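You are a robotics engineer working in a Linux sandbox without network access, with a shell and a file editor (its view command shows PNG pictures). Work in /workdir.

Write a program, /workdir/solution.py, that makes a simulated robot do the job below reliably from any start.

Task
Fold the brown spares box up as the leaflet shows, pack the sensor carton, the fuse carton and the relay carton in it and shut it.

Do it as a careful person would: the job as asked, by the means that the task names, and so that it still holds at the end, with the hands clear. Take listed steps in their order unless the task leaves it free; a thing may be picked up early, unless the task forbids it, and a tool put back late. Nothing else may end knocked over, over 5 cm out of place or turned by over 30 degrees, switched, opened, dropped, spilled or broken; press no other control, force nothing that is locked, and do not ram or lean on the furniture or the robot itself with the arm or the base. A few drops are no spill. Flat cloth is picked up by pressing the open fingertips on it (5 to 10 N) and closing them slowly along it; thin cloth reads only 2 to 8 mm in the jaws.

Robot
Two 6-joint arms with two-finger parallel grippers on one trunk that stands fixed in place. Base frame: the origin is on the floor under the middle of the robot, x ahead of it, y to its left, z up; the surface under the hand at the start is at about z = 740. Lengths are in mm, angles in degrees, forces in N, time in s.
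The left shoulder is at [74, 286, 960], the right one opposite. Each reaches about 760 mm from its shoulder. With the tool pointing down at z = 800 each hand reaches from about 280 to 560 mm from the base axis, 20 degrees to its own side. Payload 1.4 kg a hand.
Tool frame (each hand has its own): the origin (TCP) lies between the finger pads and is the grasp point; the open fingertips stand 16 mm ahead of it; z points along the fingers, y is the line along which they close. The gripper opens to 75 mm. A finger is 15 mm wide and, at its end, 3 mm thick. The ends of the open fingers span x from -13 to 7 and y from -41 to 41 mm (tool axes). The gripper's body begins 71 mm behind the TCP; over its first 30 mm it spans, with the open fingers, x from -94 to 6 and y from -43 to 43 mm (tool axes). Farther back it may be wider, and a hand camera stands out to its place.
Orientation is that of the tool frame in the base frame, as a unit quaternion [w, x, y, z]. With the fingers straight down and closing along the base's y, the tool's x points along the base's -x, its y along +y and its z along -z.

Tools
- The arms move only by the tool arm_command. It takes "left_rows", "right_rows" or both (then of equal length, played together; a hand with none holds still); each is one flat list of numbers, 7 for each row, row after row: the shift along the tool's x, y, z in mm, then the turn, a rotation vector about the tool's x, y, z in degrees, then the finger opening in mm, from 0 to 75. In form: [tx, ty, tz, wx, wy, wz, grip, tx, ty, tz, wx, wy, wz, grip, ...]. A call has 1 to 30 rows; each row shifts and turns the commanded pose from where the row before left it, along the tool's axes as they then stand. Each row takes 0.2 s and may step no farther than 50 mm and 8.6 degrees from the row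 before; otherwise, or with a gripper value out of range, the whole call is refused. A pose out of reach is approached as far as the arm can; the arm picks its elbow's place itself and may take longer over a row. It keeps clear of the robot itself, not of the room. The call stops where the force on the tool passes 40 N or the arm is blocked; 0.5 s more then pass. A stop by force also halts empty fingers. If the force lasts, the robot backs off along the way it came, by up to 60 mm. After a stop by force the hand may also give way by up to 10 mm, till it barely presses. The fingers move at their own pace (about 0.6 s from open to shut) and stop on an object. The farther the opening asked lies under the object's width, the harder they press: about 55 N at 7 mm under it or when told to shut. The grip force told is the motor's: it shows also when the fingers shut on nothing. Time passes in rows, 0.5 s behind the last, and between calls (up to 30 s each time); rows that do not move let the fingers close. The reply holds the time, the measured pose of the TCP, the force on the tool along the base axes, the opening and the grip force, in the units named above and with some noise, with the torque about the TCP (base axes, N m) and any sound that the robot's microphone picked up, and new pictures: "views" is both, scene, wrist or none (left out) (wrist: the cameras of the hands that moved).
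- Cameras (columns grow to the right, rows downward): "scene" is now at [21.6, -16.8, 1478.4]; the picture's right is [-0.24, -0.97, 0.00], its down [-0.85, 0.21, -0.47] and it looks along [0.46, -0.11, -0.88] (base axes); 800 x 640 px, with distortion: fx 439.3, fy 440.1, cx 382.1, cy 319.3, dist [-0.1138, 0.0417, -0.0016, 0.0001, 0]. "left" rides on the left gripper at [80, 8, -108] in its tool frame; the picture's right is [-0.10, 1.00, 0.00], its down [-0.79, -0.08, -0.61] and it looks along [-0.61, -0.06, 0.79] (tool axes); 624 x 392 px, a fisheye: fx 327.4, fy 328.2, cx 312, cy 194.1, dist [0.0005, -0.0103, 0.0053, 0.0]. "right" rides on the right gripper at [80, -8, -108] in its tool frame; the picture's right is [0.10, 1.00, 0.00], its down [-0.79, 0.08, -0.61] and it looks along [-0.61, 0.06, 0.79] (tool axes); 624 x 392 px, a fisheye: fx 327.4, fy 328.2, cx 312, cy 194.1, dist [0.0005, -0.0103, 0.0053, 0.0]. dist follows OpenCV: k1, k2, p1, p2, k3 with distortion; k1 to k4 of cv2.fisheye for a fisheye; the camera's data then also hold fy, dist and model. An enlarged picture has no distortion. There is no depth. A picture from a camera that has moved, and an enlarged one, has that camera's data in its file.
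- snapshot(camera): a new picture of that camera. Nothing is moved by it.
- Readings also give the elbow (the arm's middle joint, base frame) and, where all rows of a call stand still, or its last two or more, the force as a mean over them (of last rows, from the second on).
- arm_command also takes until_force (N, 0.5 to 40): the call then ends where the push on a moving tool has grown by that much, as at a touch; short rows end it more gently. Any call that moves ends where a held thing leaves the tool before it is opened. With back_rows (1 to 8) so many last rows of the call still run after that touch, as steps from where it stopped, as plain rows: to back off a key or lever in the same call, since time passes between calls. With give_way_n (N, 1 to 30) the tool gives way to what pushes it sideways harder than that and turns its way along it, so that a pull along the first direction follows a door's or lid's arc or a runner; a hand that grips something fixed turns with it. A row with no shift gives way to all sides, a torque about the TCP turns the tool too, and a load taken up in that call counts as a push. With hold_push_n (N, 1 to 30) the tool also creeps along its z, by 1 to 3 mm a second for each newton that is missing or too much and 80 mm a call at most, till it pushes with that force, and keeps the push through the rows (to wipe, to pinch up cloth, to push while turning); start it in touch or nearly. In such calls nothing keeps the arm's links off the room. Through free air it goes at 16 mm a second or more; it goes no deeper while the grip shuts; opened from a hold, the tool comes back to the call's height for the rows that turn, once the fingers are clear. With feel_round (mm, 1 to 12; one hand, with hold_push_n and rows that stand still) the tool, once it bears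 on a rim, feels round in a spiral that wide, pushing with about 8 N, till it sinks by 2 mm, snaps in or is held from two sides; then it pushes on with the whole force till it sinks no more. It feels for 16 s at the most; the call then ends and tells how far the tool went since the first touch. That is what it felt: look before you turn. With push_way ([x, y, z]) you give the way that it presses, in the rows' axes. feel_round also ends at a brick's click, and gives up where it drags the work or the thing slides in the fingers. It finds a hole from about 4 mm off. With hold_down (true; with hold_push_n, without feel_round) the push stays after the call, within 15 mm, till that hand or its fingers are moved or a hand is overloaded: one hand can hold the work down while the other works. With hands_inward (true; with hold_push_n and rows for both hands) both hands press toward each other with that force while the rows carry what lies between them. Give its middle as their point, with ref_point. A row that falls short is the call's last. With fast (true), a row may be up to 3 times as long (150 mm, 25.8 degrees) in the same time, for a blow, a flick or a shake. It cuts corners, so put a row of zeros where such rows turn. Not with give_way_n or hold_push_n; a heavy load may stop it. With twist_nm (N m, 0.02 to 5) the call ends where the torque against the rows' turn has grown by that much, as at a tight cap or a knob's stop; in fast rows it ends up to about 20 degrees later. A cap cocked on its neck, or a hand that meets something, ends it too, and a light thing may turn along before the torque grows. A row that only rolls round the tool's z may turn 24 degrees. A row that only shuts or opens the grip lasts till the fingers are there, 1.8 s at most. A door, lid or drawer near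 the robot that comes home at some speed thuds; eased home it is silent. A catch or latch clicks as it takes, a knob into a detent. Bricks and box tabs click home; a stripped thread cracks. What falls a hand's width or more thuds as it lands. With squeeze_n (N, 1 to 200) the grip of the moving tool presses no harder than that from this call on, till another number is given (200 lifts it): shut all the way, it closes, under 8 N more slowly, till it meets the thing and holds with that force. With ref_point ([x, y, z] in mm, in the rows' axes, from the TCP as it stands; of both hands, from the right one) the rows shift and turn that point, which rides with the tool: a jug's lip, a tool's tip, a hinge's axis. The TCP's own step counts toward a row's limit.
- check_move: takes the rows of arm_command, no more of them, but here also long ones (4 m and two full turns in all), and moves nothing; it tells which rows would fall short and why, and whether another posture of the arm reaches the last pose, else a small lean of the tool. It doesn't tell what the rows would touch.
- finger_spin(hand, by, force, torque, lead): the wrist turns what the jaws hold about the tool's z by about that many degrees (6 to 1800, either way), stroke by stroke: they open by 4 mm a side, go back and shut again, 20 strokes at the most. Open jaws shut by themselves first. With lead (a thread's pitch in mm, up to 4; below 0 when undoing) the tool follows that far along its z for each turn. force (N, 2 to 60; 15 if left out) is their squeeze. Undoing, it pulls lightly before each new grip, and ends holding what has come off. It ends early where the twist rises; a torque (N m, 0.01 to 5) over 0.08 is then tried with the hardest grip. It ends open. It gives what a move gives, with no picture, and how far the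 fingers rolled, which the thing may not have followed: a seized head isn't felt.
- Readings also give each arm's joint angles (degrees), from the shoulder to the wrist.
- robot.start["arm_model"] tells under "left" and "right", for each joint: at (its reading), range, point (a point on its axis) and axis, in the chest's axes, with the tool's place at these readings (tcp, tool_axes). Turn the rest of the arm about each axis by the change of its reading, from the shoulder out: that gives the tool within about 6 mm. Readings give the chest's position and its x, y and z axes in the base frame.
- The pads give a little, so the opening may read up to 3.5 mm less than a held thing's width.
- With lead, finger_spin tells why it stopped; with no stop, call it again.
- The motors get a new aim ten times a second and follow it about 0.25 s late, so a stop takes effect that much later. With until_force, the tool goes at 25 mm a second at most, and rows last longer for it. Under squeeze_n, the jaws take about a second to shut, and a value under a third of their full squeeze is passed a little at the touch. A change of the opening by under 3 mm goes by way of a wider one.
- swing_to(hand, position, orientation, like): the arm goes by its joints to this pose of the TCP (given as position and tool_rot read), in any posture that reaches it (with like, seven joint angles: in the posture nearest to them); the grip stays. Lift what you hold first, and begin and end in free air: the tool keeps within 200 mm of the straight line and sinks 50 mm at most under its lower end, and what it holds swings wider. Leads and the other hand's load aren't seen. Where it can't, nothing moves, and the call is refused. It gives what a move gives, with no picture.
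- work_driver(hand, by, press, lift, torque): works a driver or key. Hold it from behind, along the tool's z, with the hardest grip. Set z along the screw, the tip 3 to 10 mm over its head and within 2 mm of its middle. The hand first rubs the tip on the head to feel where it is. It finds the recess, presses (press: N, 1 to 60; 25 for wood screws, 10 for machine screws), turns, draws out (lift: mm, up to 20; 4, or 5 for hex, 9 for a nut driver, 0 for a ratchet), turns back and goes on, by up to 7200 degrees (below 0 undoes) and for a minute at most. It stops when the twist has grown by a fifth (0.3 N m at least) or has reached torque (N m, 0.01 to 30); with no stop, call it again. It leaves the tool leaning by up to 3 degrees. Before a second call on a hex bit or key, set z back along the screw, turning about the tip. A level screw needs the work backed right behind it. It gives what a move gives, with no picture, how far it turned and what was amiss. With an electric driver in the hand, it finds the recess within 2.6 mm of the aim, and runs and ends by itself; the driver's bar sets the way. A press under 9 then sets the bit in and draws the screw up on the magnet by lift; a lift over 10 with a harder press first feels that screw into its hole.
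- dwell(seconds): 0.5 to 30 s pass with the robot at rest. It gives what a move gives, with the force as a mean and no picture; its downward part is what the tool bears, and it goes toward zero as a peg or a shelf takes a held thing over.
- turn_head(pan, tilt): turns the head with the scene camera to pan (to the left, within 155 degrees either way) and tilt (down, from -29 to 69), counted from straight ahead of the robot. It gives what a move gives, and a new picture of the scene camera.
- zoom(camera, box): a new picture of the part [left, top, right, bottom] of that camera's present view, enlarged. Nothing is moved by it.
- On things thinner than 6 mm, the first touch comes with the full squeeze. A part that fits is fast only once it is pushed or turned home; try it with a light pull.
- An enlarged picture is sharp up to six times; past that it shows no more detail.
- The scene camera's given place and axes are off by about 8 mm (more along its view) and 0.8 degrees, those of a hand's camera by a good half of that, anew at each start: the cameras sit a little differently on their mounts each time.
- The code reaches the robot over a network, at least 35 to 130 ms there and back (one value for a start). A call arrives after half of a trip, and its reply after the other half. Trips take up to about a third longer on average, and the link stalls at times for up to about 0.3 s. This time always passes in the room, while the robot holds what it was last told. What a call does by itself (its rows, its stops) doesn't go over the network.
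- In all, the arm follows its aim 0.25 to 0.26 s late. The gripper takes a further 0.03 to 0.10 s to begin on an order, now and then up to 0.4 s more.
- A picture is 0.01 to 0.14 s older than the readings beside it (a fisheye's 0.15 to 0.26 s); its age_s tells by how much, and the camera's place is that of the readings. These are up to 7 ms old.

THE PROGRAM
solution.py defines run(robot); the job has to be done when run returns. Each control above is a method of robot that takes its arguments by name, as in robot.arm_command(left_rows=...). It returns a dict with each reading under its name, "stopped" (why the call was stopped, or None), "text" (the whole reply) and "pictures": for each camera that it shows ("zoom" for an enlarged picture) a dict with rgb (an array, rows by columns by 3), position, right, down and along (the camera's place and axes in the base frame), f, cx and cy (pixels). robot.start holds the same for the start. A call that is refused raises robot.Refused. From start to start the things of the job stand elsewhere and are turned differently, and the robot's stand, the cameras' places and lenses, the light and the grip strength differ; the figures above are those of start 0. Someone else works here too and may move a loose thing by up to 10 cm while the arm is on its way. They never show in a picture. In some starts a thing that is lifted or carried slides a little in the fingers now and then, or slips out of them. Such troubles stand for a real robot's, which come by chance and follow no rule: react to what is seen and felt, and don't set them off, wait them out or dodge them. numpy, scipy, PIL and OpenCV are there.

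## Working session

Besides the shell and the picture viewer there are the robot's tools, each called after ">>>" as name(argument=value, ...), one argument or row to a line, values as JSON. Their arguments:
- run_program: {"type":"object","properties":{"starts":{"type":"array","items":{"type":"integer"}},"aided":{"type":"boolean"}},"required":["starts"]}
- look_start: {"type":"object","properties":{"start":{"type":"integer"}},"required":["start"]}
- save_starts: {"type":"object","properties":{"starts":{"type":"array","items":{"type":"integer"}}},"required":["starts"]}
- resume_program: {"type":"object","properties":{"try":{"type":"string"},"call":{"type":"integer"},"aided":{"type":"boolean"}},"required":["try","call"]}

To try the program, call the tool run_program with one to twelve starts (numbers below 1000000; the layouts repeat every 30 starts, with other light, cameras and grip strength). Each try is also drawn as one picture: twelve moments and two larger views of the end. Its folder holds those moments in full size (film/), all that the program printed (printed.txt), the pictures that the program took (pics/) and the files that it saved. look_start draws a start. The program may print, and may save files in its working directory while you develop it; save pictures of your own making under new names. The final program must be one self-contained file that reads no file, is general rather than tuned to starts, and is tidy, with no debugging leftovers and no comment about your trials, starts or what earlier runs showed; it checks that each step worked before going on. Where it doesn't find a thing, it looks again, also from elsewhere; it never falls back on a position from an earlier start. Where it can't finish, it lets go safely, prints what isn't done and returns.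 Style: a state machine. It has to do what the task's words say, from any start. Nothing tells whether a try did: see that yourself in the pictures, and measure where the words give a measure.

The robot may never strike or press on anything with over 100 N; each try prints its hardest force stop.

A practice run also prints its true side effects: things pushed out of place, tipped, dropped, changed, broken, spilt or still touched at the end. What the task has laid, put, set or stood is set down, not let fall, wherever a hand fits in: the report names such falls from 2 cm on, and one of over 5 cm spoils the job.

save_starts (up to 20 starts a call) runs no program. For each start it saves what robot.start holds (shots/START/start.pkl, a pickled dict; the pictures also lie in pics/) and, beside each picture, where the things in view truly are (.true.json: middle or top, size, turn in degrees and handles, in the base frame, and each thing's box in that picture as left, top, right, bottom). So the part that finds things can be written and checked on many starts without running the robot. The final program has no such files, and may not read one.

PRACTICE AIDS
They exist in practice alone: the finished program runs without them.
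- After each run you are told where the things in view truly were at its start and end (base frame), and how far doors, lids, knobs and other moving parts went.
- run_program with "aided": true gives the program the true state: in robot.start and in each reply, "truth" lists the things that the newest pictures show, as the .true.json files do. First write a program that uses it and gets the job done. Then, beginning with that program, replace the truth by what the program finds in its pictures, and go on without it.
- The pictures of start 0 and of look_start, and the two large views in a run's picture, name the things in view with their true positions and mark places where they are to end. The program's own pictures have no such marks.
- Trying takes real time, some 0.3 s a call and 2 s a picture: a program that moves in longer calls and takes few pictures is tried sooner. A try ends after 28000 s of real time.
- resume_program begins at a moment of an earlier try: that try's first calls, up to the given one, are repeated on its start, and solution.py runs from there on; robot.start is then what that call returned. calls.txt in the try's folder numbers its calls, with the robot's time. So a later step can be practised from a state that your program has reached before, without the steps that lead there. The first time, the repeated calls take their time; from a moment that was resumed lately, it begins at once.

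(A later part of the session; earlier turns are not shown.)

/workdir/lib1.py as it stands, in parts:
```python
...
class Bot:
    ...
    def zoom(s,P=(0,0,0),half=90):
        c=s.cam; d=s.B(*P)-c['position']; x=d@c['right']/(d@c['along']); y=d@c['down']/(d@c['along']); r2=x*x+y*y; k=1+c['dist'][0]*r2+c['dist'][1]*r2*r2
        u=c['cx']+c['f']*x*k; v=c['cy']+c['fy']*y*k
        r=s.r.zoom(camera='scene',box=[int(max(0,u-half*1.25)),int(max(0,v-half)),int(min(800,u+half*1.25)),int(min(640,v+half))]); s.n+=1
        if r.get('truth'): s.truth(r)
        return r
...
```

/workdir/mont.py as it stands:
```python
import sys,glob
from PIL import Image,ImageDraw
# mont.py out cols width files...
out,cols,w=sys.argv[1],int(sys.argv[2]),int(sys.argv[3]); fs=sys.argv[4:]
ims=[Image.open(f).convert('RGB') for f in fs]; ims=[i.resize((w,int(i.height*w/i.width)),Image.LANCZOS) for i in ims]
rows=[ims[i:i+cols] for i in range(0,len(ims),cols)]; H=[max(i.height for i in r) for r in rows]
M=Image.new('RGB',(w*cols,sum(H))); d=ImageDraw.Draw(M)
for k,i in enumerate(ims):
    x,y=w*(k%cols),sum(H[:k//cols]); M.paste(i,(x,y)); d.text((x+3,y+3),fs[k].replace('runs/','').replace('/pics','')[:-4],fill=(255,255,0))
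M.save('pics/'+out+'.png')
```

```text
truly, parts that move: brown spares box right lid wing turns from 90 (shut) to 0 (open) degrees: 0 at the start, 0 to 171.9 on the way, 99.3 at the end; brown spares box right back ear turns from 90 (shut) to 0 (open) degrees: 0 at the start, -74.5 to 161 on the way, 89.3 at the end; brown spares box lid turns from 90 (shut) to 0 (open) degrees: -0 at the start, -0.4 to 93.7 on the way, 93.7 at the end; brown spares box back wall turns from 90 (shut) to 0 (open) degrees: -0 at the start, -0.7 to 90.7 on the way, 86.7 at the end; brown spares box right side turns from 90 (shut) to 0 (open) degrees: 0 at the start, -0.1 to 159.3 on the way, 90.1 at the end; brown spares box lid flap turns from 90 (shut) to 0 (open) degrees: -0 at the start, -0 to 112.3 on the way, 85.6 at the end; brown spares box left lid wing turns from 90 (shut) to 0 (open) degrees: 0 at the start, 0 to 172 on the way, 99.4 at the end; brown spares box left back ear turns from 90 (shut) to 0 (open) degrees: 0 at the start, -55.4 to 161.5 on the way, 89.3 at the end
Trouble while laying the blank in front of the robot: stopped in row 25 (left hand): the force on the tool passed its limit at 40 N (the readings are from after the stop); the commanded pose is now the measured one
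The box is folded, packed and shut.

start 232: the program ran to its end; ended at 744 s after 235 calls; force stops 0; side effects: none; picture: runs/147_start232/film.png
truly, at the start (base frame, mm): brown spares box middle [422.0, 72.0, 741.0], turned -108.0 degrees; sensor carton middle [483.0, 393.0, 752.0], turned 16.0 degrees; brown spares box inside top [424.0, 72.0, 743.0], turned -108.0 degrees; fuse carton middle [307.0, -204.0, 750.0], turned -4.0 degrees; relay carton middle [405.0, -175.0, 753.0], turned 81.0 degrees; brown spares box right front ear middle [298.0, -14.0, 741.0], turned to 0.0 degrees (shut 90.0, open 0.0); brown spares box right side middle [385.0, -43.0, 741.0], turned to 0.0 degrees (shut 90.0, open 0.0); brown spares box right back ear middle [471.0, -70.0, 741.0], turned to 0.0 degrees (shut 90.0, open 0.0); brown spares box inner wall middle [293.0, 113.0, 741.0], turned to 0.0 degrees (shut 90.0, open 0.0); brown spares box wall top middle [314.0, 107.0, 741.0], turned to -0.0 degrees (shut 90.0, open 0.0); brown spares box front wall middle [336.0, 100.0, 741.0], turned to -0.0 degrees (shut 90.0, open 0.0); brown spares box left front ear middle [372.0, 215.0, 741.0], turned to 0.0 degrees (shut 90.0, open 0.0); brown spares box back wall middle [508.0, 44.0, 741.0], turned to -0.0 degrees (shut 90.0, open 0.0); brown spares box right lid wing middle [558.0, -88.0, 741.0], turned to 0.0 degrees (shut 90.0, open 0.0); brown spares box left side middle [459.0, 187.0, 741.0], turned to 0.0 degrees (shut 90.0, open 0.0); brown spares box lid middle [590.0, 18.0, 741.0], turned to 0.0 degrees (shut 90.0, open 0.0)
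truly, at the end (base frame, mm): brown spares box middle [378.0, -13.0, 741.0], turned -177.0 degrees; sensor carton middle [437.0, -12.0, 755.0], turned 4.0 degrees; brown spares box inside top [378.0, -15.0, 743.0], turned -177.0 degrees; brown spares box wall top middle [374.0, 56.0, 780.0], turned to 84.4 degrees (shut 90.0, open 0.0); brown spares box front wall middle [374.0, 59.0, 761.0], turned to 89.2 degrees (shut 90.0, open 0.0); brown spares box back wall middle [382.0, -85.0, 761.0], turned to 86.9 degrees (shut 90.0, open 0.0); brown spares box inner wall middle [375.0, 52.0, 762.0], turned to 94.5 degrees (shut 90.0, open 0.0); brown spares box lid flap middle [375.0, 47.0, 760.0], turned to 84.4 degrees (shut 90.0, open 0.0); brown spares box right back ear middle [302.0, -86.0, 761.0], turned to 89.4 degrees (shut 90.0, open 0.0); brown spares box right front ear middle [296.0, 51.0, 761.0], turned to 89.5 degrees (shut 90.0, open 0.0); brown spares box lid middle [379.0, -20.0, 777.0], turned to 95.0 degrees (shut 90.0, open 0.0); brown spares box right lid wing middle [284.0, -23.0, 763.0], turned to 98.4 degrees (shut 90.0, open 0.0); brown spares box right side middle [277.0, -19.0, 761.0], turned to 89.4 degrees (shut 90.0, open 0.0); brown spares box left lid wing middle [473.0, -13.0, 763.0], turned to 98.4 degrees (shut 90.0, open 0.0); brown spares box left side middle [479.0, -7.0, 761.0], turned to 91.5 degrees (shut 90.0, open 0.0)
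truly, parts that move: brown spares box right front ear turns from 90 (shut) to 0 (open) degrees: 0 at the start, -74.9 to 160.6 on the way, 89.5 at the end; brown spares box right side turns from 90 (shut) to 0 (open) degrees: 0 at the start, -0.1 to 159.4 on the way, 89.4 at the end; brown spares box right back ear turns from 90 (shut) to 0 (open) degrees: 0 at the start, -74.9 to 157.8 on the way, 89.4 at the end; brown spares box inner wall turns from 90 (shut) to 0 (open) degrees: 0 at the start, 0 to 109.5 on the way, 94.5 at the end; brown spares box wall top turns from 90 (shut) to 0 (open) degrees: -0 at the start, -0 to 98.5 on the way, 84.4 at the end; brown spares box front wall turns from 90 (shut) to 0 (open) degrees: -0 at the start, -0.1 to 91.1 on the way, 89.2 at the end; brown spares box left front ear turns from 90 (shut) to 0 (open) degrees: 0 at the start, -75.9 to 154.8 on the way, 89.5 at the end; brown spares box back wall turns from 90 (shut) to 0 (open) degrees: -0 at the start, -0.5 to 90.7 on the way, 86.9 at the end
The box is folded, packed and shut.

start 233: the program ran to its end; ended at 715 s after 233 calls; force stops 0; side effects: none; picture: runs/147_start233/film.png
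truly, at the start (base frame, mm): brown spares box middle [462.0, -41.0, 741.0], turned -90.0 degrees; sensor carton middle [438.0, 192.0, 752.0], turned -120.0 degrees; brown spares box inside top [463.0, -41.0, 743.0], turned -90.0 degrees; fuse carton middle [521.0, -279.0, 750.0], turned 178.0 degrees; relay carton middle [432.0, -390.0, 753.0], turned 48.0 degrees; brown spares box inner wall middle [327.0, -42.0, 741.0], turned to 0.0 degrees (shut 90.0, open 0.0); brown spares box left front ear middle [370.0, 79.0, 741.0], turned to 0.0 degrees (shut 90.0, open 0.0); brown spares box wall top middle [349.0, -42.0, 741.0], turned to -0.0 degrees (shut 90.0, open 0.0); brown spares box front wall middle [371.0, -41.0, 741.0], turned to -0.0 degrees (shut 90.0, open 0.0); brown spares box right front ear middle [370.0, -162.0, 741.0], turned to 0.0 degrees (shut 90.0, open 0.0); brown spares box left side middle [461.0, 80.0, 741.0], turned to 0.0 degrees (shut 90.0, open 0.0); brown spares box right side middle [462.0, -162.0, 741.0], turned to 0.0 degrees (shut 90.0, open 0.0); brown spares box left back ear middle [551.0, 79.0, 741.0], turned to 0.0 degrees (shut 90.0, open 0.0); brown spares box back wall middle [552.0, -41.0, 741.0], turned to -0.0 degrees (shut 90.0, open 0.0); brown spares box right back ear middle [552.0, -161.0, 741.0], turned to 0.0 degrees (shut 90.0, open 0.0); brown spares box left lid wing middle [640.0, 70.0, 741.0], turned to 0.0 degrees (shut 90.0, open 0.0)
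truly, at the end (base frame, mm): brown spares box middle [374.0, -8.0, 741.0], turned -177.0 degrees; sensor carton middle [432.0, -8.0, 755.0], turned -177.0 degrees; brown spares box inside top [374.0, -10.0, 743.0], turned -177.0 degrees; fuse carton middle [371.0, -11.0, 753.0], turned 2.0 degrees; brown spares box wall top middle [371.0, 60.0, 780.0], turned to 84.3 degrees (shut 90.0, open 0.0); brown spares box front wall middle [371.0, 63.0, 761.0], turned to 89.2 degrees (shut 90.0, open 0.0); brown spares box back wall middle [378.0, -81.0, 761.0], turned to 86.8 degrees (shut 90.0, open 0.0); brown spares box inner wall middle [371.0, 56.0, 762.0], turned to 94.6 degrees (shut 90.0, open 0.0); brown spares box lid flap middle [372.0, 52.0, 761.0], turned to 84.8 degrees (shut 90.0, open 0.0); brown spares box right back ear middle [298.0, -80.0, 761.0], turned to 89.5 degrees (shut 90.0, open 0.0); brown spares box right front ear middle [293.0, 56.0, 761.0], turned to 89.5 degrees (shut 90.0, open 0.0); brown spares box left front ear middle [449.0, 64.0, 761.0], turned to 89.5 degrees (shut 90.0, open 0.0); brown spares box left back ear middle [457.0, -73.0, 761.0], turned to 89.4 degrees (shut 90.0, open 0.0); brown spares box lid middle [375.0, -15.0, 778.0], turned to 94.5 degrees (shut 90.0, open 0.0); brown spares box right lid wing middle [280.0, -18.0, 764.0], turned to 97.2 degrees (shut 90.0, open 0.0); brown spares box right side middle [273.0, -13.0, 761.0], turned to 89.2 degrees (shut 90.0, open 0.0)
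truly, parts that move: brown spares box inner wall turns from 90 (shut) to 0 (open) degrees: 0 at the start, 0 to 109.3 on the way, 94.6 at the end; brown spares box left front ear turns from 90 (shut) to 0 (open) degrees: 0 at the start, -75.8 to 163.1 on the way, 89.5 at the end; brown spares box wall top turns from 90 (shut) to 0 (open) degrees: -0 at the start, -0 to 93.3 on the way, 84.3 at the end; brown spares box front wall turns from 90 (shut) to 0 (open) degrees: -0 at the start, -0.1 to 91.1 on the way, 89.2 at the end; brown spares box right front ear turns from 90 (shut) to 0 (open) degrees: 0 at the start, -74.8 to 158.6 on the way, 89.5 at the end; brown spares box left side turns from 90 (shut) to 0 (open) degrees: 0 at the start, -0.1 to 159.6 on the way, 89.2 at the end; brown spares box right side turns from 90 (shut) to 0 (open) degrees: 0 at the start, -0.1 to 159.4 on the way, 89.2 at the end; brown spares box left back ear turns from 90 (shut) to 0 (open) degrees: 0 at the start, -75.7 to 157.1 on the way, 89.4 at the end
Trouble while making room for the work: the fuse carton is not under the hand
The box is folded, packed and shut.

start 234: the program ran to its end; ended at 755 s after 249 calls; force stops 2, the hardest at 40 N; side effects: none; picture: runs/147_start234/film.png
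truly, at the start (base frame, mm): brown spares box middle [450.0, 46.0, 741.0], turned -85.0 degrees; sensor carton middle [472.0, 306.0, 752.0], turned -164.0 degrees; brown spares box inside top [452.0, 46.0, 743.0], turned -85.0 degrees; fuse carton middle [414.0, -258.0, 750.0], turned -25.0 degrees; relay carton middle [582.0, -165.0, 753.0], turned -21.0 degrees; brown spares box right front ear middle [369.0, -82.0, 741.0], turned to 0.0 degrees (shut 90.0, open 0.0); brown spares box left front ear middle [348.0, 158.0, 741.0], turned to 0.0 degrees (shut 90.0, open 0.0); brown spares box inner wall middle [316.0, 35.0, 741.0], turned to 0.0 degrees (shut 90.0, open 0.0); brown spares box right side middle [461.0, -74.0, 741.0], turned to 0.0 degrees (shut 90.0, open 0.0); brown spares box wall top middle [337.0, 36.0, 741.0], turned to -0.0 degrees (shut 90.0, open 0.0); brown spares box front wall middle [360.0, 38.0, 741.0], turned to -0.0 degrees (shut 90.0, open 0.0); brown spares box left side middle [440.0, 167.0, 741.0], turned to 0.0 degrees (shut 90.0, open 0.0); brown spares box right back ear middle [550.0, -66.0, 741.0], turned to 0.0 degrees (shut 90.0, open 0.0); brown spares box left back ear middle [529.0, 174.0, 741.0], turned to 0.0 degrees (shut 90.0, open 0.0); brown spares box back wall middle [541.0, 54.0, 741.0], turned to -0.0 degrees (shut 90.0, open 0.0); brown spares box right lid wing middle [638.0, -49.0, 741.0], turned to 0.0 degrees (shut 90.0, open 0.0)
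truly, at the end (base frame, mm): brown spares box middle [392.0, -22.0, 741.0], turned -178.0 degrees; sensor carton middle [452.0, -22.0, 755.0], turned -178.0 degrees; brown spares box inside top [392.0, -24.0, 743.0], turned -178.0 degrees; relay carton middle [334.0, -21.0, 756.0], turned -178.0 degrees; brown spares box wall top middle [390.0, 47.0, 780.0], turned to 85.3 degrees (shut 90.0, open 0.0); brown spares box front wall middle [390.0, 50.0, 761.0], turned to 89.2 degrees (shut 90.0, open 0.0); brown spares box back wall middle [394.0, -95.0, 761.0], turned to 86.6 degrees (shut 90.0, open 0.0); brown spares box lid flap middle [390.0, 38.0, 766.0], turned to 86.2 degrees (shut 90.0, open 0.0); brown spares box inner wall middle [390.0, 43.0, 761.0], turned to 93.6 degrees (shut 90.0, open 0.0); brown spares box right back ear middle [314.0, -93.0, 760.0], turned to 89.2 degrees (shut 90.0, open 0.0); brown spares box right front ear middle [312.0, 44.0, 760.0], turned to 89.5 degrees (shut 90.0, open 0.0); brown spares box left front ear middle [468.0, 49.0, 761.0], turned to 89.5 degrees (shut 90.0, open 0.0); brown spares box left back ear middle [474.0, -88.0, 761.0], turned to 89.2 degrees (shut 90.0, open 0.0); brown spares box lid middle [392.0, -29.0, 780.0], turned to 92.8 degrees (shut 90.0, open 0.0); brown spares box right lid wing middle [297.0, -29.0, 766.0], turned to 99.1 degrees (shut 90.0, open 0.0); brown spares box right side middle [290.0, -25.0, 761.0], turned to 90.0 degrees (shut 90.0, open 0.0)
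truly, parts that move: brown spares box right front ear turns from 90 (shut) to 0 (open) degrees: 0 at the start, -73.9 to 157.8 on the way, 89.5 at the end; brown spares box left front ear turns from 90 (shut) to 0 (open) degrees: 0 at the start, -63.9 to 158.1 on the way, 89.5 at the end; brown spares box inner wall turns from 90 (shut) to 0 (open) degrees: 0 at the start, 0 to 108.7 on the way, 93.6 at the end; brown spares box right side turns from 90 (shut) to 0 (open) degrees: 0 at the start, -0.1 to 159.1 on the way, 90 at the end; brown spares box wall top turns from 90 (shut) to 0 (open) degrees: -0 at the start, -0 to 93.8 on the way, 85.3 at the end; brown spares box front wall turns from 90 (shut) to 0 (open) degrees: -0 at the start, -0.1 to 90.9 on the way, 89.2 at the end; brown spares box left side turns from 90 (shut) to 0 (open) degrees: 0 at the start, -0.2 to 156.5 on the way, 89 at the end; brown spares box right back ear turns from 90 (shut) to 0 (open) degrees: 0 at the start, -73.8 to 159.7 on the way, 89.2 at the end
The box is folded, packed and shut.

start 235: the program ran to its end; ended at 744 s after 245 calls; force stops 0; side effects: none; picture: runs/147_start235/film.png
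truly, at the start (base frame, mm): brown spares box middle [368.0, 140.0, 741.0], turned -128.0 degrees; sensor carton middle [451.0, 339.0, 752.0], turned -100.0 degrees; brown spares box inside top [370.0, 139.0, 743.0], turned -128.0 degrees; fuse carton middle [378.0, -231.0, 750.0], turned 107.0 degrees; relay carton middle [494.0, -189.0, 753.0], turned 19.0 degrees; brown spares box front wall middle [297.0, 196.0, 741.0], turned to -0.0 degrees (shut 90.0, open 0.0); brown spares box wall top middle [279.0, 210.0, 741.0], turned to -0.0 degrees (shut 90.0, open 0.0); brown spares box inner wall middle [262.0, 224.0, 741.0], turned to 0.0 degrees (shut 90.0, open 0.0); brown spares box left front ear middle [371.0, 292.0, 741.0], turned to 0.0 degrees (shut 90.0, open 0.0); brown spares box right back ear middle [365.0, -10.0, 741.0], turned to 0.0 degrees (shut 90.0, open 0.0); brown spares box right lid wing middle [440.0, -58.0, 741.0], turned to 0.0 degrees (shut 90.0, open 0.0); brown spares box left side middle [443.0, 235.0, 741.0], turned to 0.0 degrees (shut 90.0, open 0.0); brown spares box right side middle [294.0, 45.0, 741.0], turned to 0.0 degrees (shut 90.0, open 0.0); brown spares box right front ear middle [222.0, 102.0, 741.0], turned to 0.0 degrees (shut 90.0, open 0.0); brown spares box back wall middle [440.0, 84.0, 741.0], turned to -0.0 degrees (shut 90.0, open 0.0); brown spares box left back ear middle [513.0, 179.0, 741.0], turned to 0.0 degrees (shut 90.0, open 0.0)
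truly, at the end (base frame, mm): brown spares box middle [386.0, -9.0, 741.0], turned -176.0 degrees; sensor carton middle [448.0, -4.0, 755.0], turned -177.0 degrees; brown spares box inside top [386.0, -11.0, 743.0], turned -176.0 degrees; fuse carton middle [384.0, -9.0, 753.0], turned 2.0 degrees; relay carton middle [326.0, -11.0, 756.0], turned -176.0 degrees; brown spares box wall top middle [381.0, 59.0, 780.0], turned to 87.0 degrees (shut 90.0, open 0.0); brown spares box front wall middle [381.0, 62.0, 761.0], turned to 89.2 degrees (shut 90.0, open 0.0); brown spares box back wall middle [391.0, -82.0, 761.0], turned to 86.8 degrees (shut 90.0, open 0.0); brown spares box inner wall middle [382.0, 55.0, 761.0], turned to 91.9 degrees (shut 90.0, open 0.0); brown spares box lid flap middle [382.0, 51.0, 763.0], turned to 85.3 degrees (shut 90.0, open 0.0); brown spares box right back ear middle [311.0, -83.0, 760.0], turned to 89.3 degrees (shut 90.0, open 0.0); brown spares box lid middle [386.0, -16.0, 779.0], turned to 94.0 degrees (shut 90.0, open 0.0); brown spares box left back ear middle [470.0, -72.0, 761.0], turned to 89.3 degrees (shut 90.0, open 0.0); brown spares box right lid wing middle [291.0, -20.0, 765.0], turned to 98.4 degrees (shut 90.0, open 0.0); brown spares box right side middle [285.0, -16.0, 761.0], turned to 91.8 degrees (shut 90.0, open 0.0); brown spares box left lid wing middle [481.0, -8.0, 765.0], turned to 98.1 degrees (shut 90.0, open 0.0)
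truly, parts that move: brown spares box front wall turns from 90 (shut) to 0 (open) degrees: -0 at the start, -0.1 to 90.9 on the way, 89.2 at the end; brown spares box wall top turns from 90 (shut) to 0 (open) degrees: -0 at the start, -0 to 97.7 on the way, 87 at the end; brown spares box inner wall turns from 90 (shut) to 0 (open) degrees: 0 at the start, 0 to 108.8 on the way, 91.9 at the end; brown spares box left front ear turns from 90 (shut) to 0 (open) degrees: 0 at the start, -75.4 to 156.3 on the way, 89.4 at the end; brown spares box right back ear turns from 90 (shut) to 0 (open) degrees: 0 at the start, -72 to 157 on the way, 89.3 at the end; brown spares box right lid wing turns from 90 (shut) to 0 (open) degrees: 0 at the start, 0 to 171.9 on the way, 98.4 at the end; brown spares box left side turns from 90 (shut) to 0 (open) degrees: 0 at the start, 0 to 159.5 on the way, 89.1 at the end; brown spares box right side turns from 90 (shut) to 0 (open) degrees: 0 at the start, -0.1 to 158.6 on the way, 91.8 at the end
The box is folded, packed and shut.
```

```bash
cd /workdir && d=runs/147_start228; sed -n '100,140p' $d/calls.txt | tr '\n' ';'; echo; ls $d/pics | grep png | tail -42 | tr '\n' ' '; ls $d/film
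```

```text
100 335.5 s zoom;101 341.5 s arm_command;102 347.9 s arm_command;103 352.4 s arm_command;104 355.8 s arm_command;105 356.4 s arm_command;106 358.0 s arm_command;107 360.6 s arm_command;108 363.2 s arm_command;109 365.8 s arm_command;110 368.4 s arm_command;111 370.0 s arm_command;112 373.0 s arm_command;113 375.8 s arm_command;114 377.5 s arm_command;115 381.1 s arm_command;116 381.9 s swing_to;117 382.7 s swing_to;118 382.8 s zoom;119 387.3 s arm_command;120 387.3 s snapshot;121 388.7 s zoom;122 391.6 s arm_command;123 394.2 s arm_command;124 394.3 s zoom;125 398.9 s arm_command;126 398.9 s snapshot;127 400.2 s zoom;128 403.0 s arm_command;129 405.6 s arm_command;130 405.7 s zoom;131 410.1 s arm_command;132 410.2 s snapshot;133 411.4 s zoom;134 414.4 s arm_command;135 417.0 s arm_command;136 417.1 s zoom;137 421.7 s arm_command;138 421.8 s snapshot;139 423.3 s zoom;140 426.4 s arm_command;
051_left.png 051_right.png 053_left.png 053_right.png 056_zoom.png 061_zoom.png 065_zoom.png 069_zoom.png 072_zoom.png 083_zoom.png 093_zoom.png 105_zoom.png 118_zoom.png 126_zoom.png 130_zoom.png 150_zoom.png 152_scene.png 153_zoom.png 156_zoom.png 158_scene.png 159_zoom.png 162_zoom.png 164_scene.png 165_zoom.png 168_zoom.png 170_scene.png 171_zoom.png 174_zoom.png 176_scene.png 177_zoom.png 180_zoom.png 182_scene.png 183_zoom.png 186_zoom.png 188_scene.png 189_zoom.png 192_zoom.png 194_scene.png 195_zoom.png 198_zoom.png 200_scene.png 201_zoom.png 00_0s.png
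01_29s.png
02_56s.png
03_90s.png
04_101s.png
05_135s.png
06_179s.png
07_233s.png
08_300s.png
09_399s.png
10_447s.png
11_486s.png
```

View /workdir/runs/147_start228/film.png

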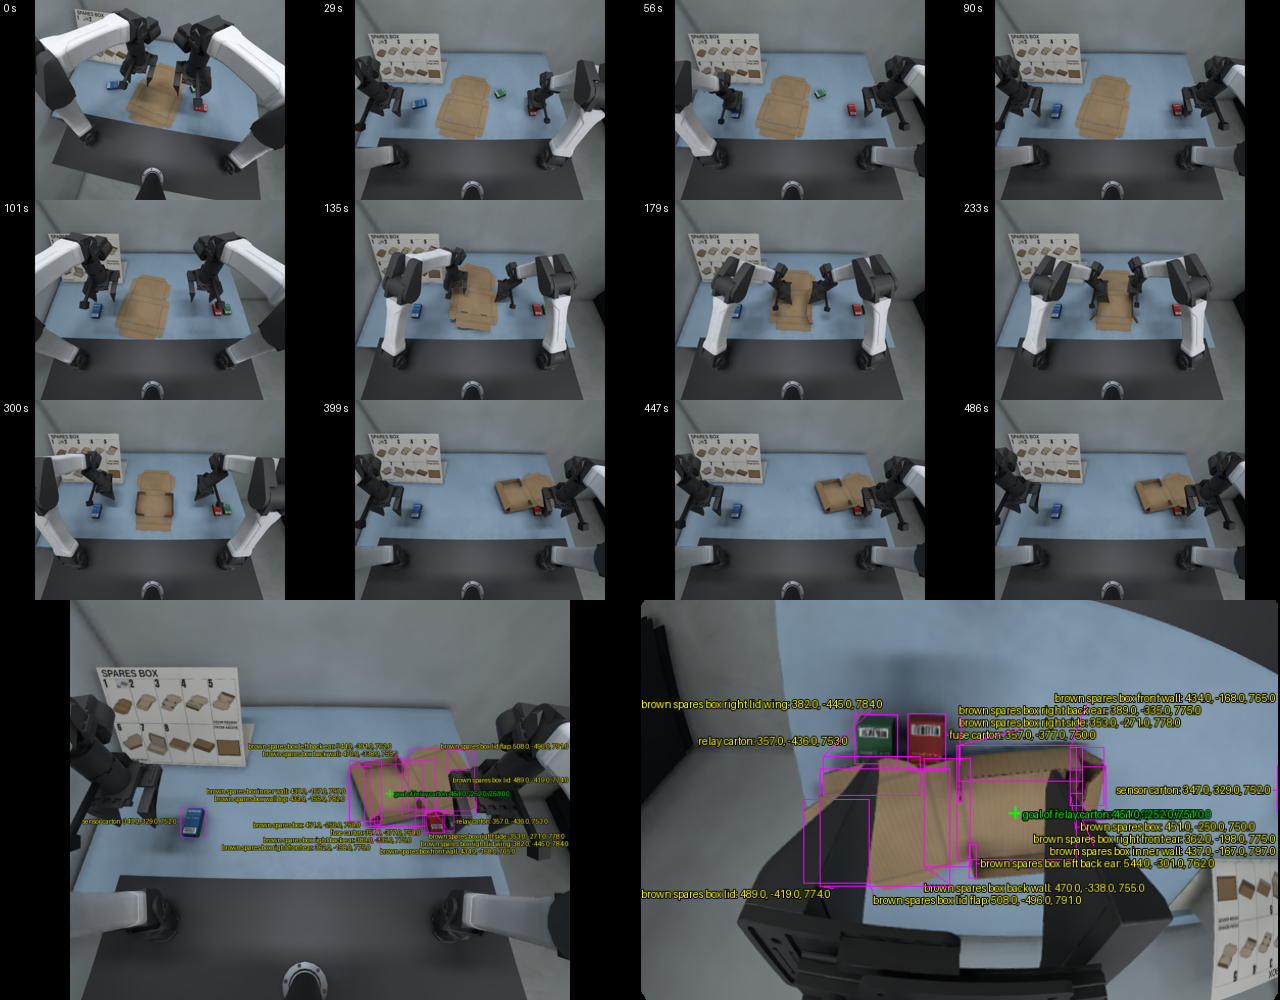

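```bash
cd /workdir && cat > peek.py <<'EOF'
def run(robot):
    s=robot.start
    print({k:s[k] for k in s if k.endswith(('position','_force','width')) and 'chest' not in k}, s['stopped'])
    r=robot.zoom(camera='scene',box=[280,230,520,420]); robot.snapshot(camera='left'); robot.snapshot(camera='right')
EOF
cp peek.py solution.py
```

```text
(no output)
```

>>> resume_program(
  try="147_start228",
  call=110,
  aided=true,
)

```text
start 228: the program ran to its end; ended at 369 s after 3 calls; force stops 1, the hardest at 40 N; side effects: spares box is still touched; spares box front is still touched; spares box roll is still touched; spares box inner is still touched; picture: runs/148_start228/film.png
truly, at the start (base frame, mm): brown spares box middle [342.0, 58.0, 741.0], turned -103.0 degrees; sensor carton middle [393.0, 324.0, 752.0], turned -164.0 degrees; brown spares box inside top [344.0, 58.0, 743.0], turned -103.0 degrees; fuse carton middle [347.0, -202.0, 750.0], turned 0.0 degrees; relay carton middle [465.0, -166.0, 753.0], turned -155.0 degrees; brown spares box front wall middle [253.0, 78.0, 741.0], turned to -0.0 degrees (shut 90.0, open 0.0); brown spares box left front ear middle [279.0, 196.0, 741.0], turned to 0.0 degrees (shut 90.0, open 0.0); brown spares box left side middle [368.0, 176.0, 741.0], turned to 0.0 degrees (shut 90.0, open 0.0); brown spares box wall top middle [232.0, 83.0, 741.0], turned to -0.0 degrees (shut 90.0, open 0.0); brown spares box inner wall middle [210.0, 88.0, 741.0], turned to 0.0 degrees (shut 90.0, open 0.0); brown spares box right side middle [316.0, -60.0, 741.0], turned to 0.0 degrees (shut 90.0, open 0.0); brown spares box right front ear middle [226.0, -39.0, 741.0], turned to 0.0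 degrees (shut 90.0, open 0.0); brown spares box back wall middle [431.0, 38.0, 741.0], turned to -0.0 degrees (shut 90.0, open 0.0); brown spares box left back ear middle [456.0, 156.0, 741.0], turned to 0.0 degrees (shut 90.0, open 0.0); brown spares box right back ear middle [403.0, -79.0, 741.0], turned to 0.0 degrees (shut 90.0, open 0.0); brown spares box lid middle [514.0, 19.0, 741.0], turned to 0.0 degrees (shut 90.0, open 0.0)
truly, at the end (base frame, mm): brown spares box middle [396.0, -10.0, 742.0], turned -94.0 degrees; sensor carton middle [347.0, 329.0, 752.0], turned -92.0 degrees; brown spares box inside top [397.0, -10.0, 743.0], turned -94.0 degrees; fuse carton middle [357.0, -377.0, 750.0], turned -89.0 degrees; relay carton middle [357.0, -436.0, 753.0], turned -90.0 degrees; brown spares box right front ear middle [322.0, -83.0, 760.0], turned to 89.0 degrees (shut 90.0, open 0.0); brown spares box front wall middle [321.0, -5.0, 761.0], turned to 80.4 degrees (shut 90.0, open 0.0); brown spares box inner wall middle [334.0, -6.0, 780.0], turned to 118.3 degrees (shut 90.0, open 0.0); brown spares box wall top middle [317.0, -5.0, 783.0], turned to 1.0 degrees (shut 90.0, open 0.0); brown spares box left side middle [402.0, 91.0, 761.0], turned to 90.9 degrees (shut 90.0, open 0.0); brown spares box left back ear middle [470.0, 65.0, 760.0], turned to 85.3 degrees (shut 90.0, open 0.0); brown spares box right side middle [389.0, -111.0, 761.0], turned to 90.9 degrees (shut 90.0, open 0.0); brown spares box left front ear middle [332.0, 72.0, 760.0], turned to 89.0 degrees (shut 90.0, open 0.0); brown spares box back wall middle [486.0, -15.0, 741.0], turned to 0.2 degrees (shut 90.0, open 0.0); brown spares box right back ear middle [460.0,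 -93.0, 760.0], turned to 86.0 degrees (shut 90.0, open 0.0); brown spares box lid middle [571.0, -21.0, 742.0], turned to -0.0 degrees (shut 90.0, open 0.0)
truly, parts that move: brown spares box front wall turns from 90 (shut) to 0 (open) degrees: -0 at the start, -0.1 to 91 on the way, 80.4 at the end; brown spares box left front ear turns from 90 (shut) to 0 (open) degrees: 0 at the start, -75.4 to 154.8 on the way, 89 at the end; brown spares box left side turns from 90 (shut) to 0 (open) degrees: 0 at the start, -0.1 to 159.5 on the way, 90.9 at the end; brown spares box wall top turns from 90 (shut) to 0 (open) degrees: -0 at the start, -0 to 97.5 on the way, 1 at the end; brown spares box inner wall turns from 90 (shut) to 0 (open) degrees: 0 at the start, 0 to 118.3 on the way, 118.3 at the end; brown spares box right side turns from 90 (shut) to 0 (open) degrees: 0 at the start, -0.1 to 158.8 on the way, 90.9 at the end; brown spares box right front ear turns from 90 (shut) to 0 (open) degrees: 0 at the start, -73.1 to 154.5 on the way, 89 at the end; brown spares box back wall turns from 90 (shut) to 0 (open) degrees: -0 at the start, -0.4 to 10.1 on the way, 0.2 at the end
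{'left_position': [407.6, 38.1, 754.6], 'left_force': [-3.2, 2.3, 14.6], 'left_grip_width': 0.0, 'left_gripper_force': 35.8, 'right_position': [327.6, -36.2, 765.5], 'right_force': [3.3, 1.8, -2.6], 'right_grip_width': 34.2, 'right_gripper_force': 48.8} None
```

```bash
cd /workdir && python mont.py a 2 700 runs/147_start228/pics/130_zoom.png $(ls runs/148_start228/pics/*.png | tail -3)
```

```text
(no output)
```

View /workdir/pics/a.png

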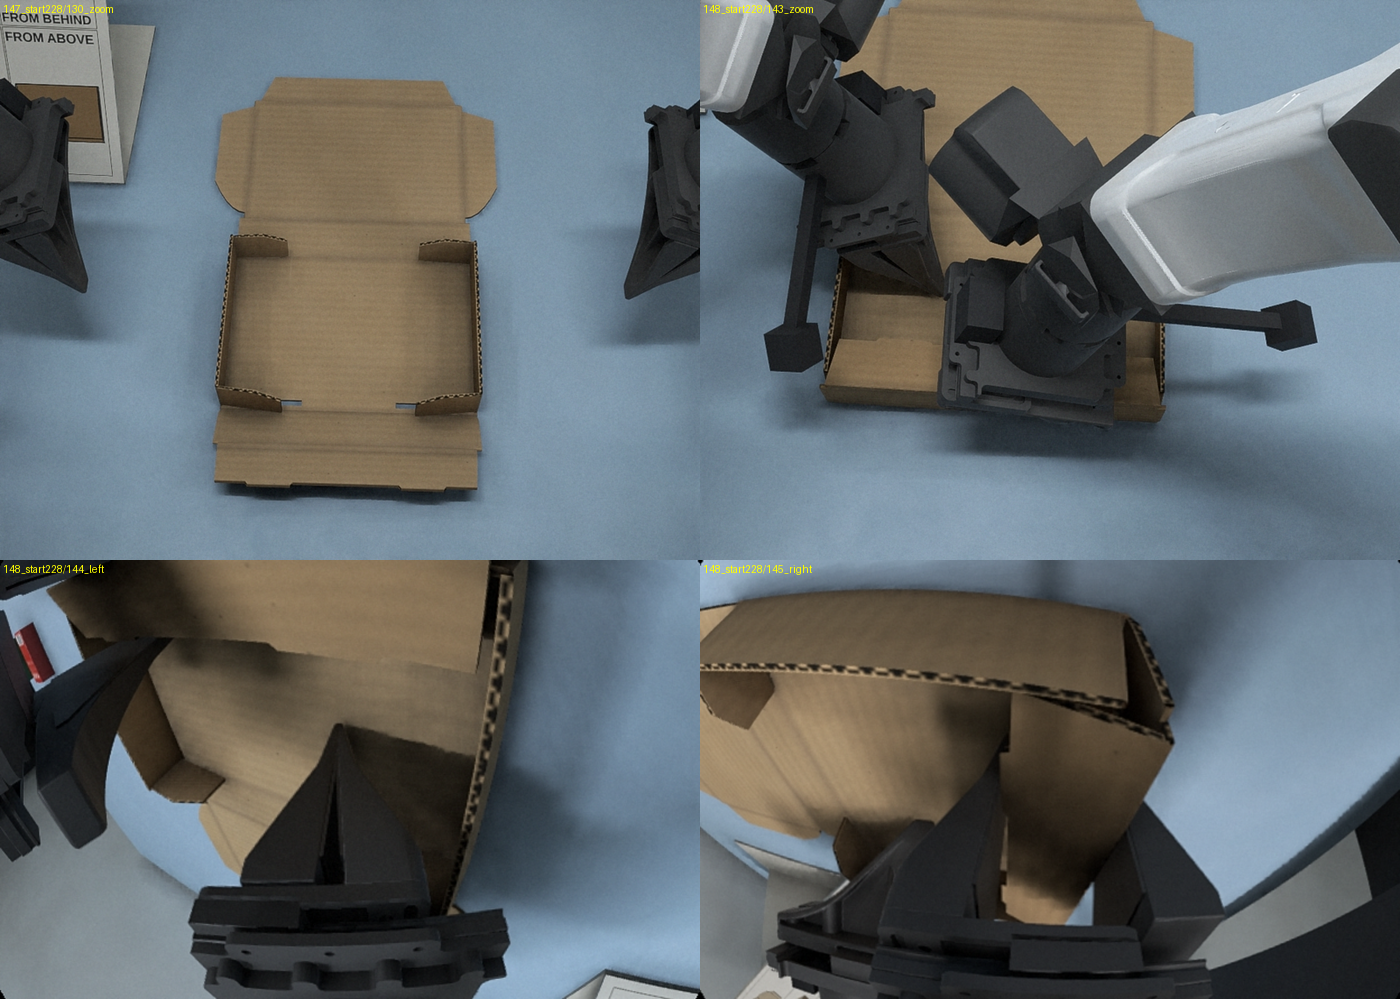

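>>> resume_program(
  try="147_start228",
  call=103,
  aided=true,
)

```text
start 228: the program ran to its end; ended at 353 s after 3 calls; force stops 0; side effects: spares box is still touched; spares box inner is still touched; picture: runs/149_start228/film.png
truly, at the start (base frame, mm): brown spares box middle [342.0, 58.0, 741.0], turned -103.0 degrees; sensor carton middle [393.0, 324.0, 752.0], turned -164.0 degrees; brown spares box inside top [344.0, 58.0, 743.0], turned -103.0 degrees; fuse carton middle [347.0, -202.0, 750.0], turned 0.0 degrees; relay carton middle [465.0, -166.0, 753.0], turned -155.0 degrees; brown spares box front wall middle [253.0, 78.0, 741.0], turned to -0.0 degrees (shut 90.0, open 0.0); brown spares box left front ear middle [279.0, 196.0, 741.0], turned to 0.0 degrees (shut 90.0, open 0.0); brown spares box left side middle [368.0, 176.0, 741.0], turned to 0.0 degrees (shut 90.0, open 0.0); brown spares box wall top middle [232.0, 83.0, 741.0], turned to -0.0 degrees (shut 90.0, open 0.0); brown spares box inner wall middle [210.0, 88.0, 741.0], turned to 0.0 degrees (shut 90.0, open 0.0); brown spares box right side middle [316.0, -60.0, 741.0], turned to 0.0 degrees (shut 90.0, open 0.0); brown spares box right front ear middle [226.0, -39.0, 741.0], turned to 0.0 degrees (shut 90.0, open 0.0); brown spares box back wall middle [431.0, 38.0, 741.0], turned to -0.0 degrees (shut 90.0, open 0.0); brown spares box left back ear middle [456.0, 156.0, 741.0], turned to 0.0 degrees (shut 90.0, open 0.0); brown spares box right back ear middle [403.0, -79.0, 741.0], turned to 0.0 degrees (shut 90.0, open 0.0); brown spares box lid middle [514.0, 19.0, 741.0], turned to 0.0 degrees (shut 90.0, open 0.0)
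truly, at the end (base frame, mm): brown spares box middle [402.0, -7.0, 741.0], turned -91.0 degrees; sensor carton middle [347.0, 329.0, 752.0], turned -92.0 degrees; brown spares box inside top [403.0, -7.0, 743.0], turned -91.0 degrees; fuse carton middle [357.0, -377.0, 750.0], turned -89.0 degrees; relay carton middle [357.0, -436.0, 753.0], turned -90.0 degrees; brown spares box wall top middle [334.0, -7.0, 779.0], turned to 92.3 degrees (shut 90.0, open 0.0); brown spares box right front ear middle [335.0, -85.0, 761.0], turned to 96.1 degrees (shut 90.0, open 0.0); brown spares box inner wall middle [356.0, -7.0, 775.0], turned to 10.7 degrees (shut 90.0, open 0.0); brown spares box front wall middle [330.0, -7.0, 761.0], turned to 91.0 degrees (shut 90.0, open 0.0); brown spares box left side middle [403.0, 94.0, 761.0], turned to 89.6 degrees (shut 90.0, open 0.0); brown spares box left back ear middle [472.0, 72.0, 760.0], turned to 85.3 degrees (shut 90.0, open 0.0); brown spares box left front ear middle [337.0, 72.0, 761.0], turned to 96.1 degrees (shut 90.0, open 0.0); brown spares box back wall middle [492.0, -8.0, 741.0], turned to 0.2 degrees (shut 90.0, open 0.0); brown spares box right side middle [401.0, -109.0, 761.0], turned to 89.6 degrees (shut 90.0, open 0.0); brown spares box right back ear middle [471.0, -88.0, 760.0], turned to 86.0 degrees (shut 90.0, open 0.0); brown spares box lid middle [578.0, -9.0, 742.0], turned to -0.2 degrees (shut 90.0, open 0.0)
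truly, parts that move: brown spares box front wall turns from 90 (shut) to 0 (open) degrees: -0 at the start, -0.1 to 91 on the way, 91 at the end; brown spares box left front ear turns from 90 (shut) to 0 (open) degrees: 0 at the start, -75.4 to 154.8 on the way, 96.1 at the end; brown spares box left side turns from 90 (shut) to 0 (open) degrees: 0 at the start, -0.1 to 159.5 on the way, 89.6 at the end; brown spares box wall top turns from 90 (shut) to 0 (open) degrees: -0 at the start, -0 to 92.3 on the way, 92.3 at the end; brown spares box inner wall turns from 90 (shut) to 0 (open) degrees: 0 at the start, 0 to 10.7 on the way, 10.7 at the end; brown spares box right side turns from 90 (shut) to 0 (open) degrees: 0 at the start, -0.1 to 158.8 on the way, 89.6 at the end; brown spares box right front ear turns from 90 (shut) to 0 (open) degrees: 0 at the start, -73.1 to 154.5 on the way, 96.1 at the end; brown spares box back wall turns from 90 (shut) to 0 (open) degrees: -0 at the start, -0.4 to 10.1 on the way, 0.2 at the end
{'left_position': [408.5, 40.5, 753.5], 'left_force': [0.8, 2.5, 21.7], 'left_grip_width': 0.0, 'left_gripper_force': 35.8, 'right_position': [325.7, -35.1, 796.9], 'right_force': [0.1, 0.4, 9.6], 'right_grip_width': 47.4, 'right_gripper_force': 0.0} None
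```

>>> resume_program(
  try="147_start228",
  call=104,
  aided=true,
)

```text
start 228: the program ran to its end; ended at 357 s after 3 calls; force stops 0; side effects: spares box is still touched; spares box front is still touched; spares box inner is still touched; picture: runs/150_start228/film.png
truly, at the start (base frame, mm): brown spares box middle [342.0, 58.0, 741.0], turned -103.0 degrees; sensor carton middle [393.0, 324.0, 752.0], turned -164.0 degrees; brown spares box inside top [344.0, 58.0, 743.0], turned -103.0 degrees; fuse carton middle [347.0, -202.0, 750.0], turned 0.0 degrees; relay carton middle [465.0, -166.0, 753.0], turned -155.0 degrees; brown spares box front wall middle [253.0, 78.0, 741.0], turned to -0.0 degrees (shut 90.0, open 0.0); brown spares box left front ear middle [279.0, 196.0, 741.0], turned to 0.0 degrees (shut 90.0, open 0.0); brown spares box left side middle [368.0, 176.0, 741.0], turned to 0.0 degrees (shut 90.0, open 0.0); brown spares box wall top middle [232.0, 83.0, 741.0], turned to -0.0 degrees (shut 90.0, open 0.0); brown spares box inner wall middle [210.0, 88.0, 741.0], turned to 0.0 degrees (shut 90.0, open 0.0); brown spares box right side middle [316.0, -60.0, 741.0], turned to 0.0 degrees (shut 90.0, open 0.0); brown spares box right front ear middle [226.0, -39.0, 741.0], turned to 0.0 degrees (shut 90.0, open 0.0); brown spares box back wall middle [431.0, 38.0, 741.0], turned to -0.0 degrees (shut 90.0, open 0.0); brown spares box left back ear middle [456.0, 156.0, 741.0], turned to 0.0 degrees (shut 90.0, open 0.0); brown spares box right back ear middle [403.0, -79.0, 741.0], turned to 0.0 degrees (shut 90.0, open 0.0); brown spares box lid middle [514.0, 19.0, 741.0], turned to 0.0 degrees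 (shut 90.0, open 0.0)
truly, at the end (base frame, mm): brown spares box middle [397.0, -9.0, 741.0], turned -93.0 degrees; sensor carton middle [347.0, 329.0, 752.0], turned -92.0 degrees; brown spares box inside top [399.0, -9.0, 743.0], turned -93.0 degrees; fuse carton middle [357.0, -377.0, 750.0], turned -89.0 degrees; relay carton middle [357.0, -436.0, 753.0], turned -90.0 degrees; brown spares box inner wall middle [341.0, -6.0, 763.0], turned to 54.0 degrees (shut 90.0, open 0.0); brown spares box front wall middle [325.0, -5.0, 761.0], turned to 88.0 degrees (shut 90.0, open 0.0); brown spares box wall top middle [328.0, -5.0, 779.0], turned to 96.1 degrees (shut 90.0, open 0.0); brown spares box left side middle [402.0, 92.0, 761.0], turned to 90.9 degrees (shut 90.0, open 0.0); brown spares box left back ear middle [471.0, 67.0, 760.0], turned to 85.3 degrees (shut 90.0, open 0.0); brown spares box right side middle [392.0, -110.0, 761.0], turned to 90.9 degrees (shut 90.0, open 0.0); brown spares box left front ear middle [333.0, 72.0, 760.0], turned to 89.4 degrees (shut 90.0, open 0.0); brown spares box back wall middle [488.0, -13.0, 742.0], turned to 0.2 degrees (shut 90.0, open 0.0); brown spares box right back ear middle [463.0, -92.0, 760.0], turned to 86.0 degrees (shut 90.0, open 0.0); brown spares box lid middle [573.0, -18.0, 742.0], turned to -0.2 degrees (shut 90.0, open 0.0); brown spares box left lid wing middle [581.0, 93.0, 742.0], turned to 1.3 degrees (shut 90.0, open 0.0)
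truly, parts that move: brown spares box front wall turns from 90 (shut) to 0 (open) degrees: -0 at the start, -0 to 91 on the way, 88 at the end; brown spares box left front ear turns from 90 (shut) to 0 (open) degrees: 0 at the start, 0 to 96.2 on the way, 89.4 at the end; brown spares box left side turns from 90 (shut) to 0 (open) degrees: 0 at the start, 0 to 90.9 on the way, 90.9 at the end; brown spares box wall top turns from 90 (shut) to 0 (open) degrees: -0 at the start, -0 to 97.5 on the way, 96.1 at the end; brown spares box inner wall turns from 90 (shut) to 0 (open) degrees: 0 at the start, 0 to 56.3 on the way, 54 at the end; brown spares box right side turns from 90 (shut) to 0 (open) degrees: 0 at the start, 0 to 90.9 on the way, 90.9 at the end; brown spares box right front ear turns from 90 (shut) to 0 (open) degrees: 0 at the start, 0 to 96.2 on the way, 89.4 at the end; brown spares box back wall turns from 90 (shut) to 0 (open) degrees: -0 at the start, -0 to 0.2 on the way, 0.2 at the end
{'left_position': [408.0, 39.4, 754.3], 'left_force': [-0.9, 2.6, 15.1], 'left_grip_width': 0.0, 'left_gripper_force': 35.8, 'right_position': [327.8, -36.5, 764.7], 'right_force': [0.7, -1.5, 9.0], 'right_grip_width': 25.7, 'right_gripper_force': 13.7} None
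```

```bash
cd /workdir && python mont.py a 2 600 $(ls runs/149_start228/pics/*.png | tail -2) $(ls runs/150_start228/pics/*.png | tail -2)
```

```text
(no output)
```

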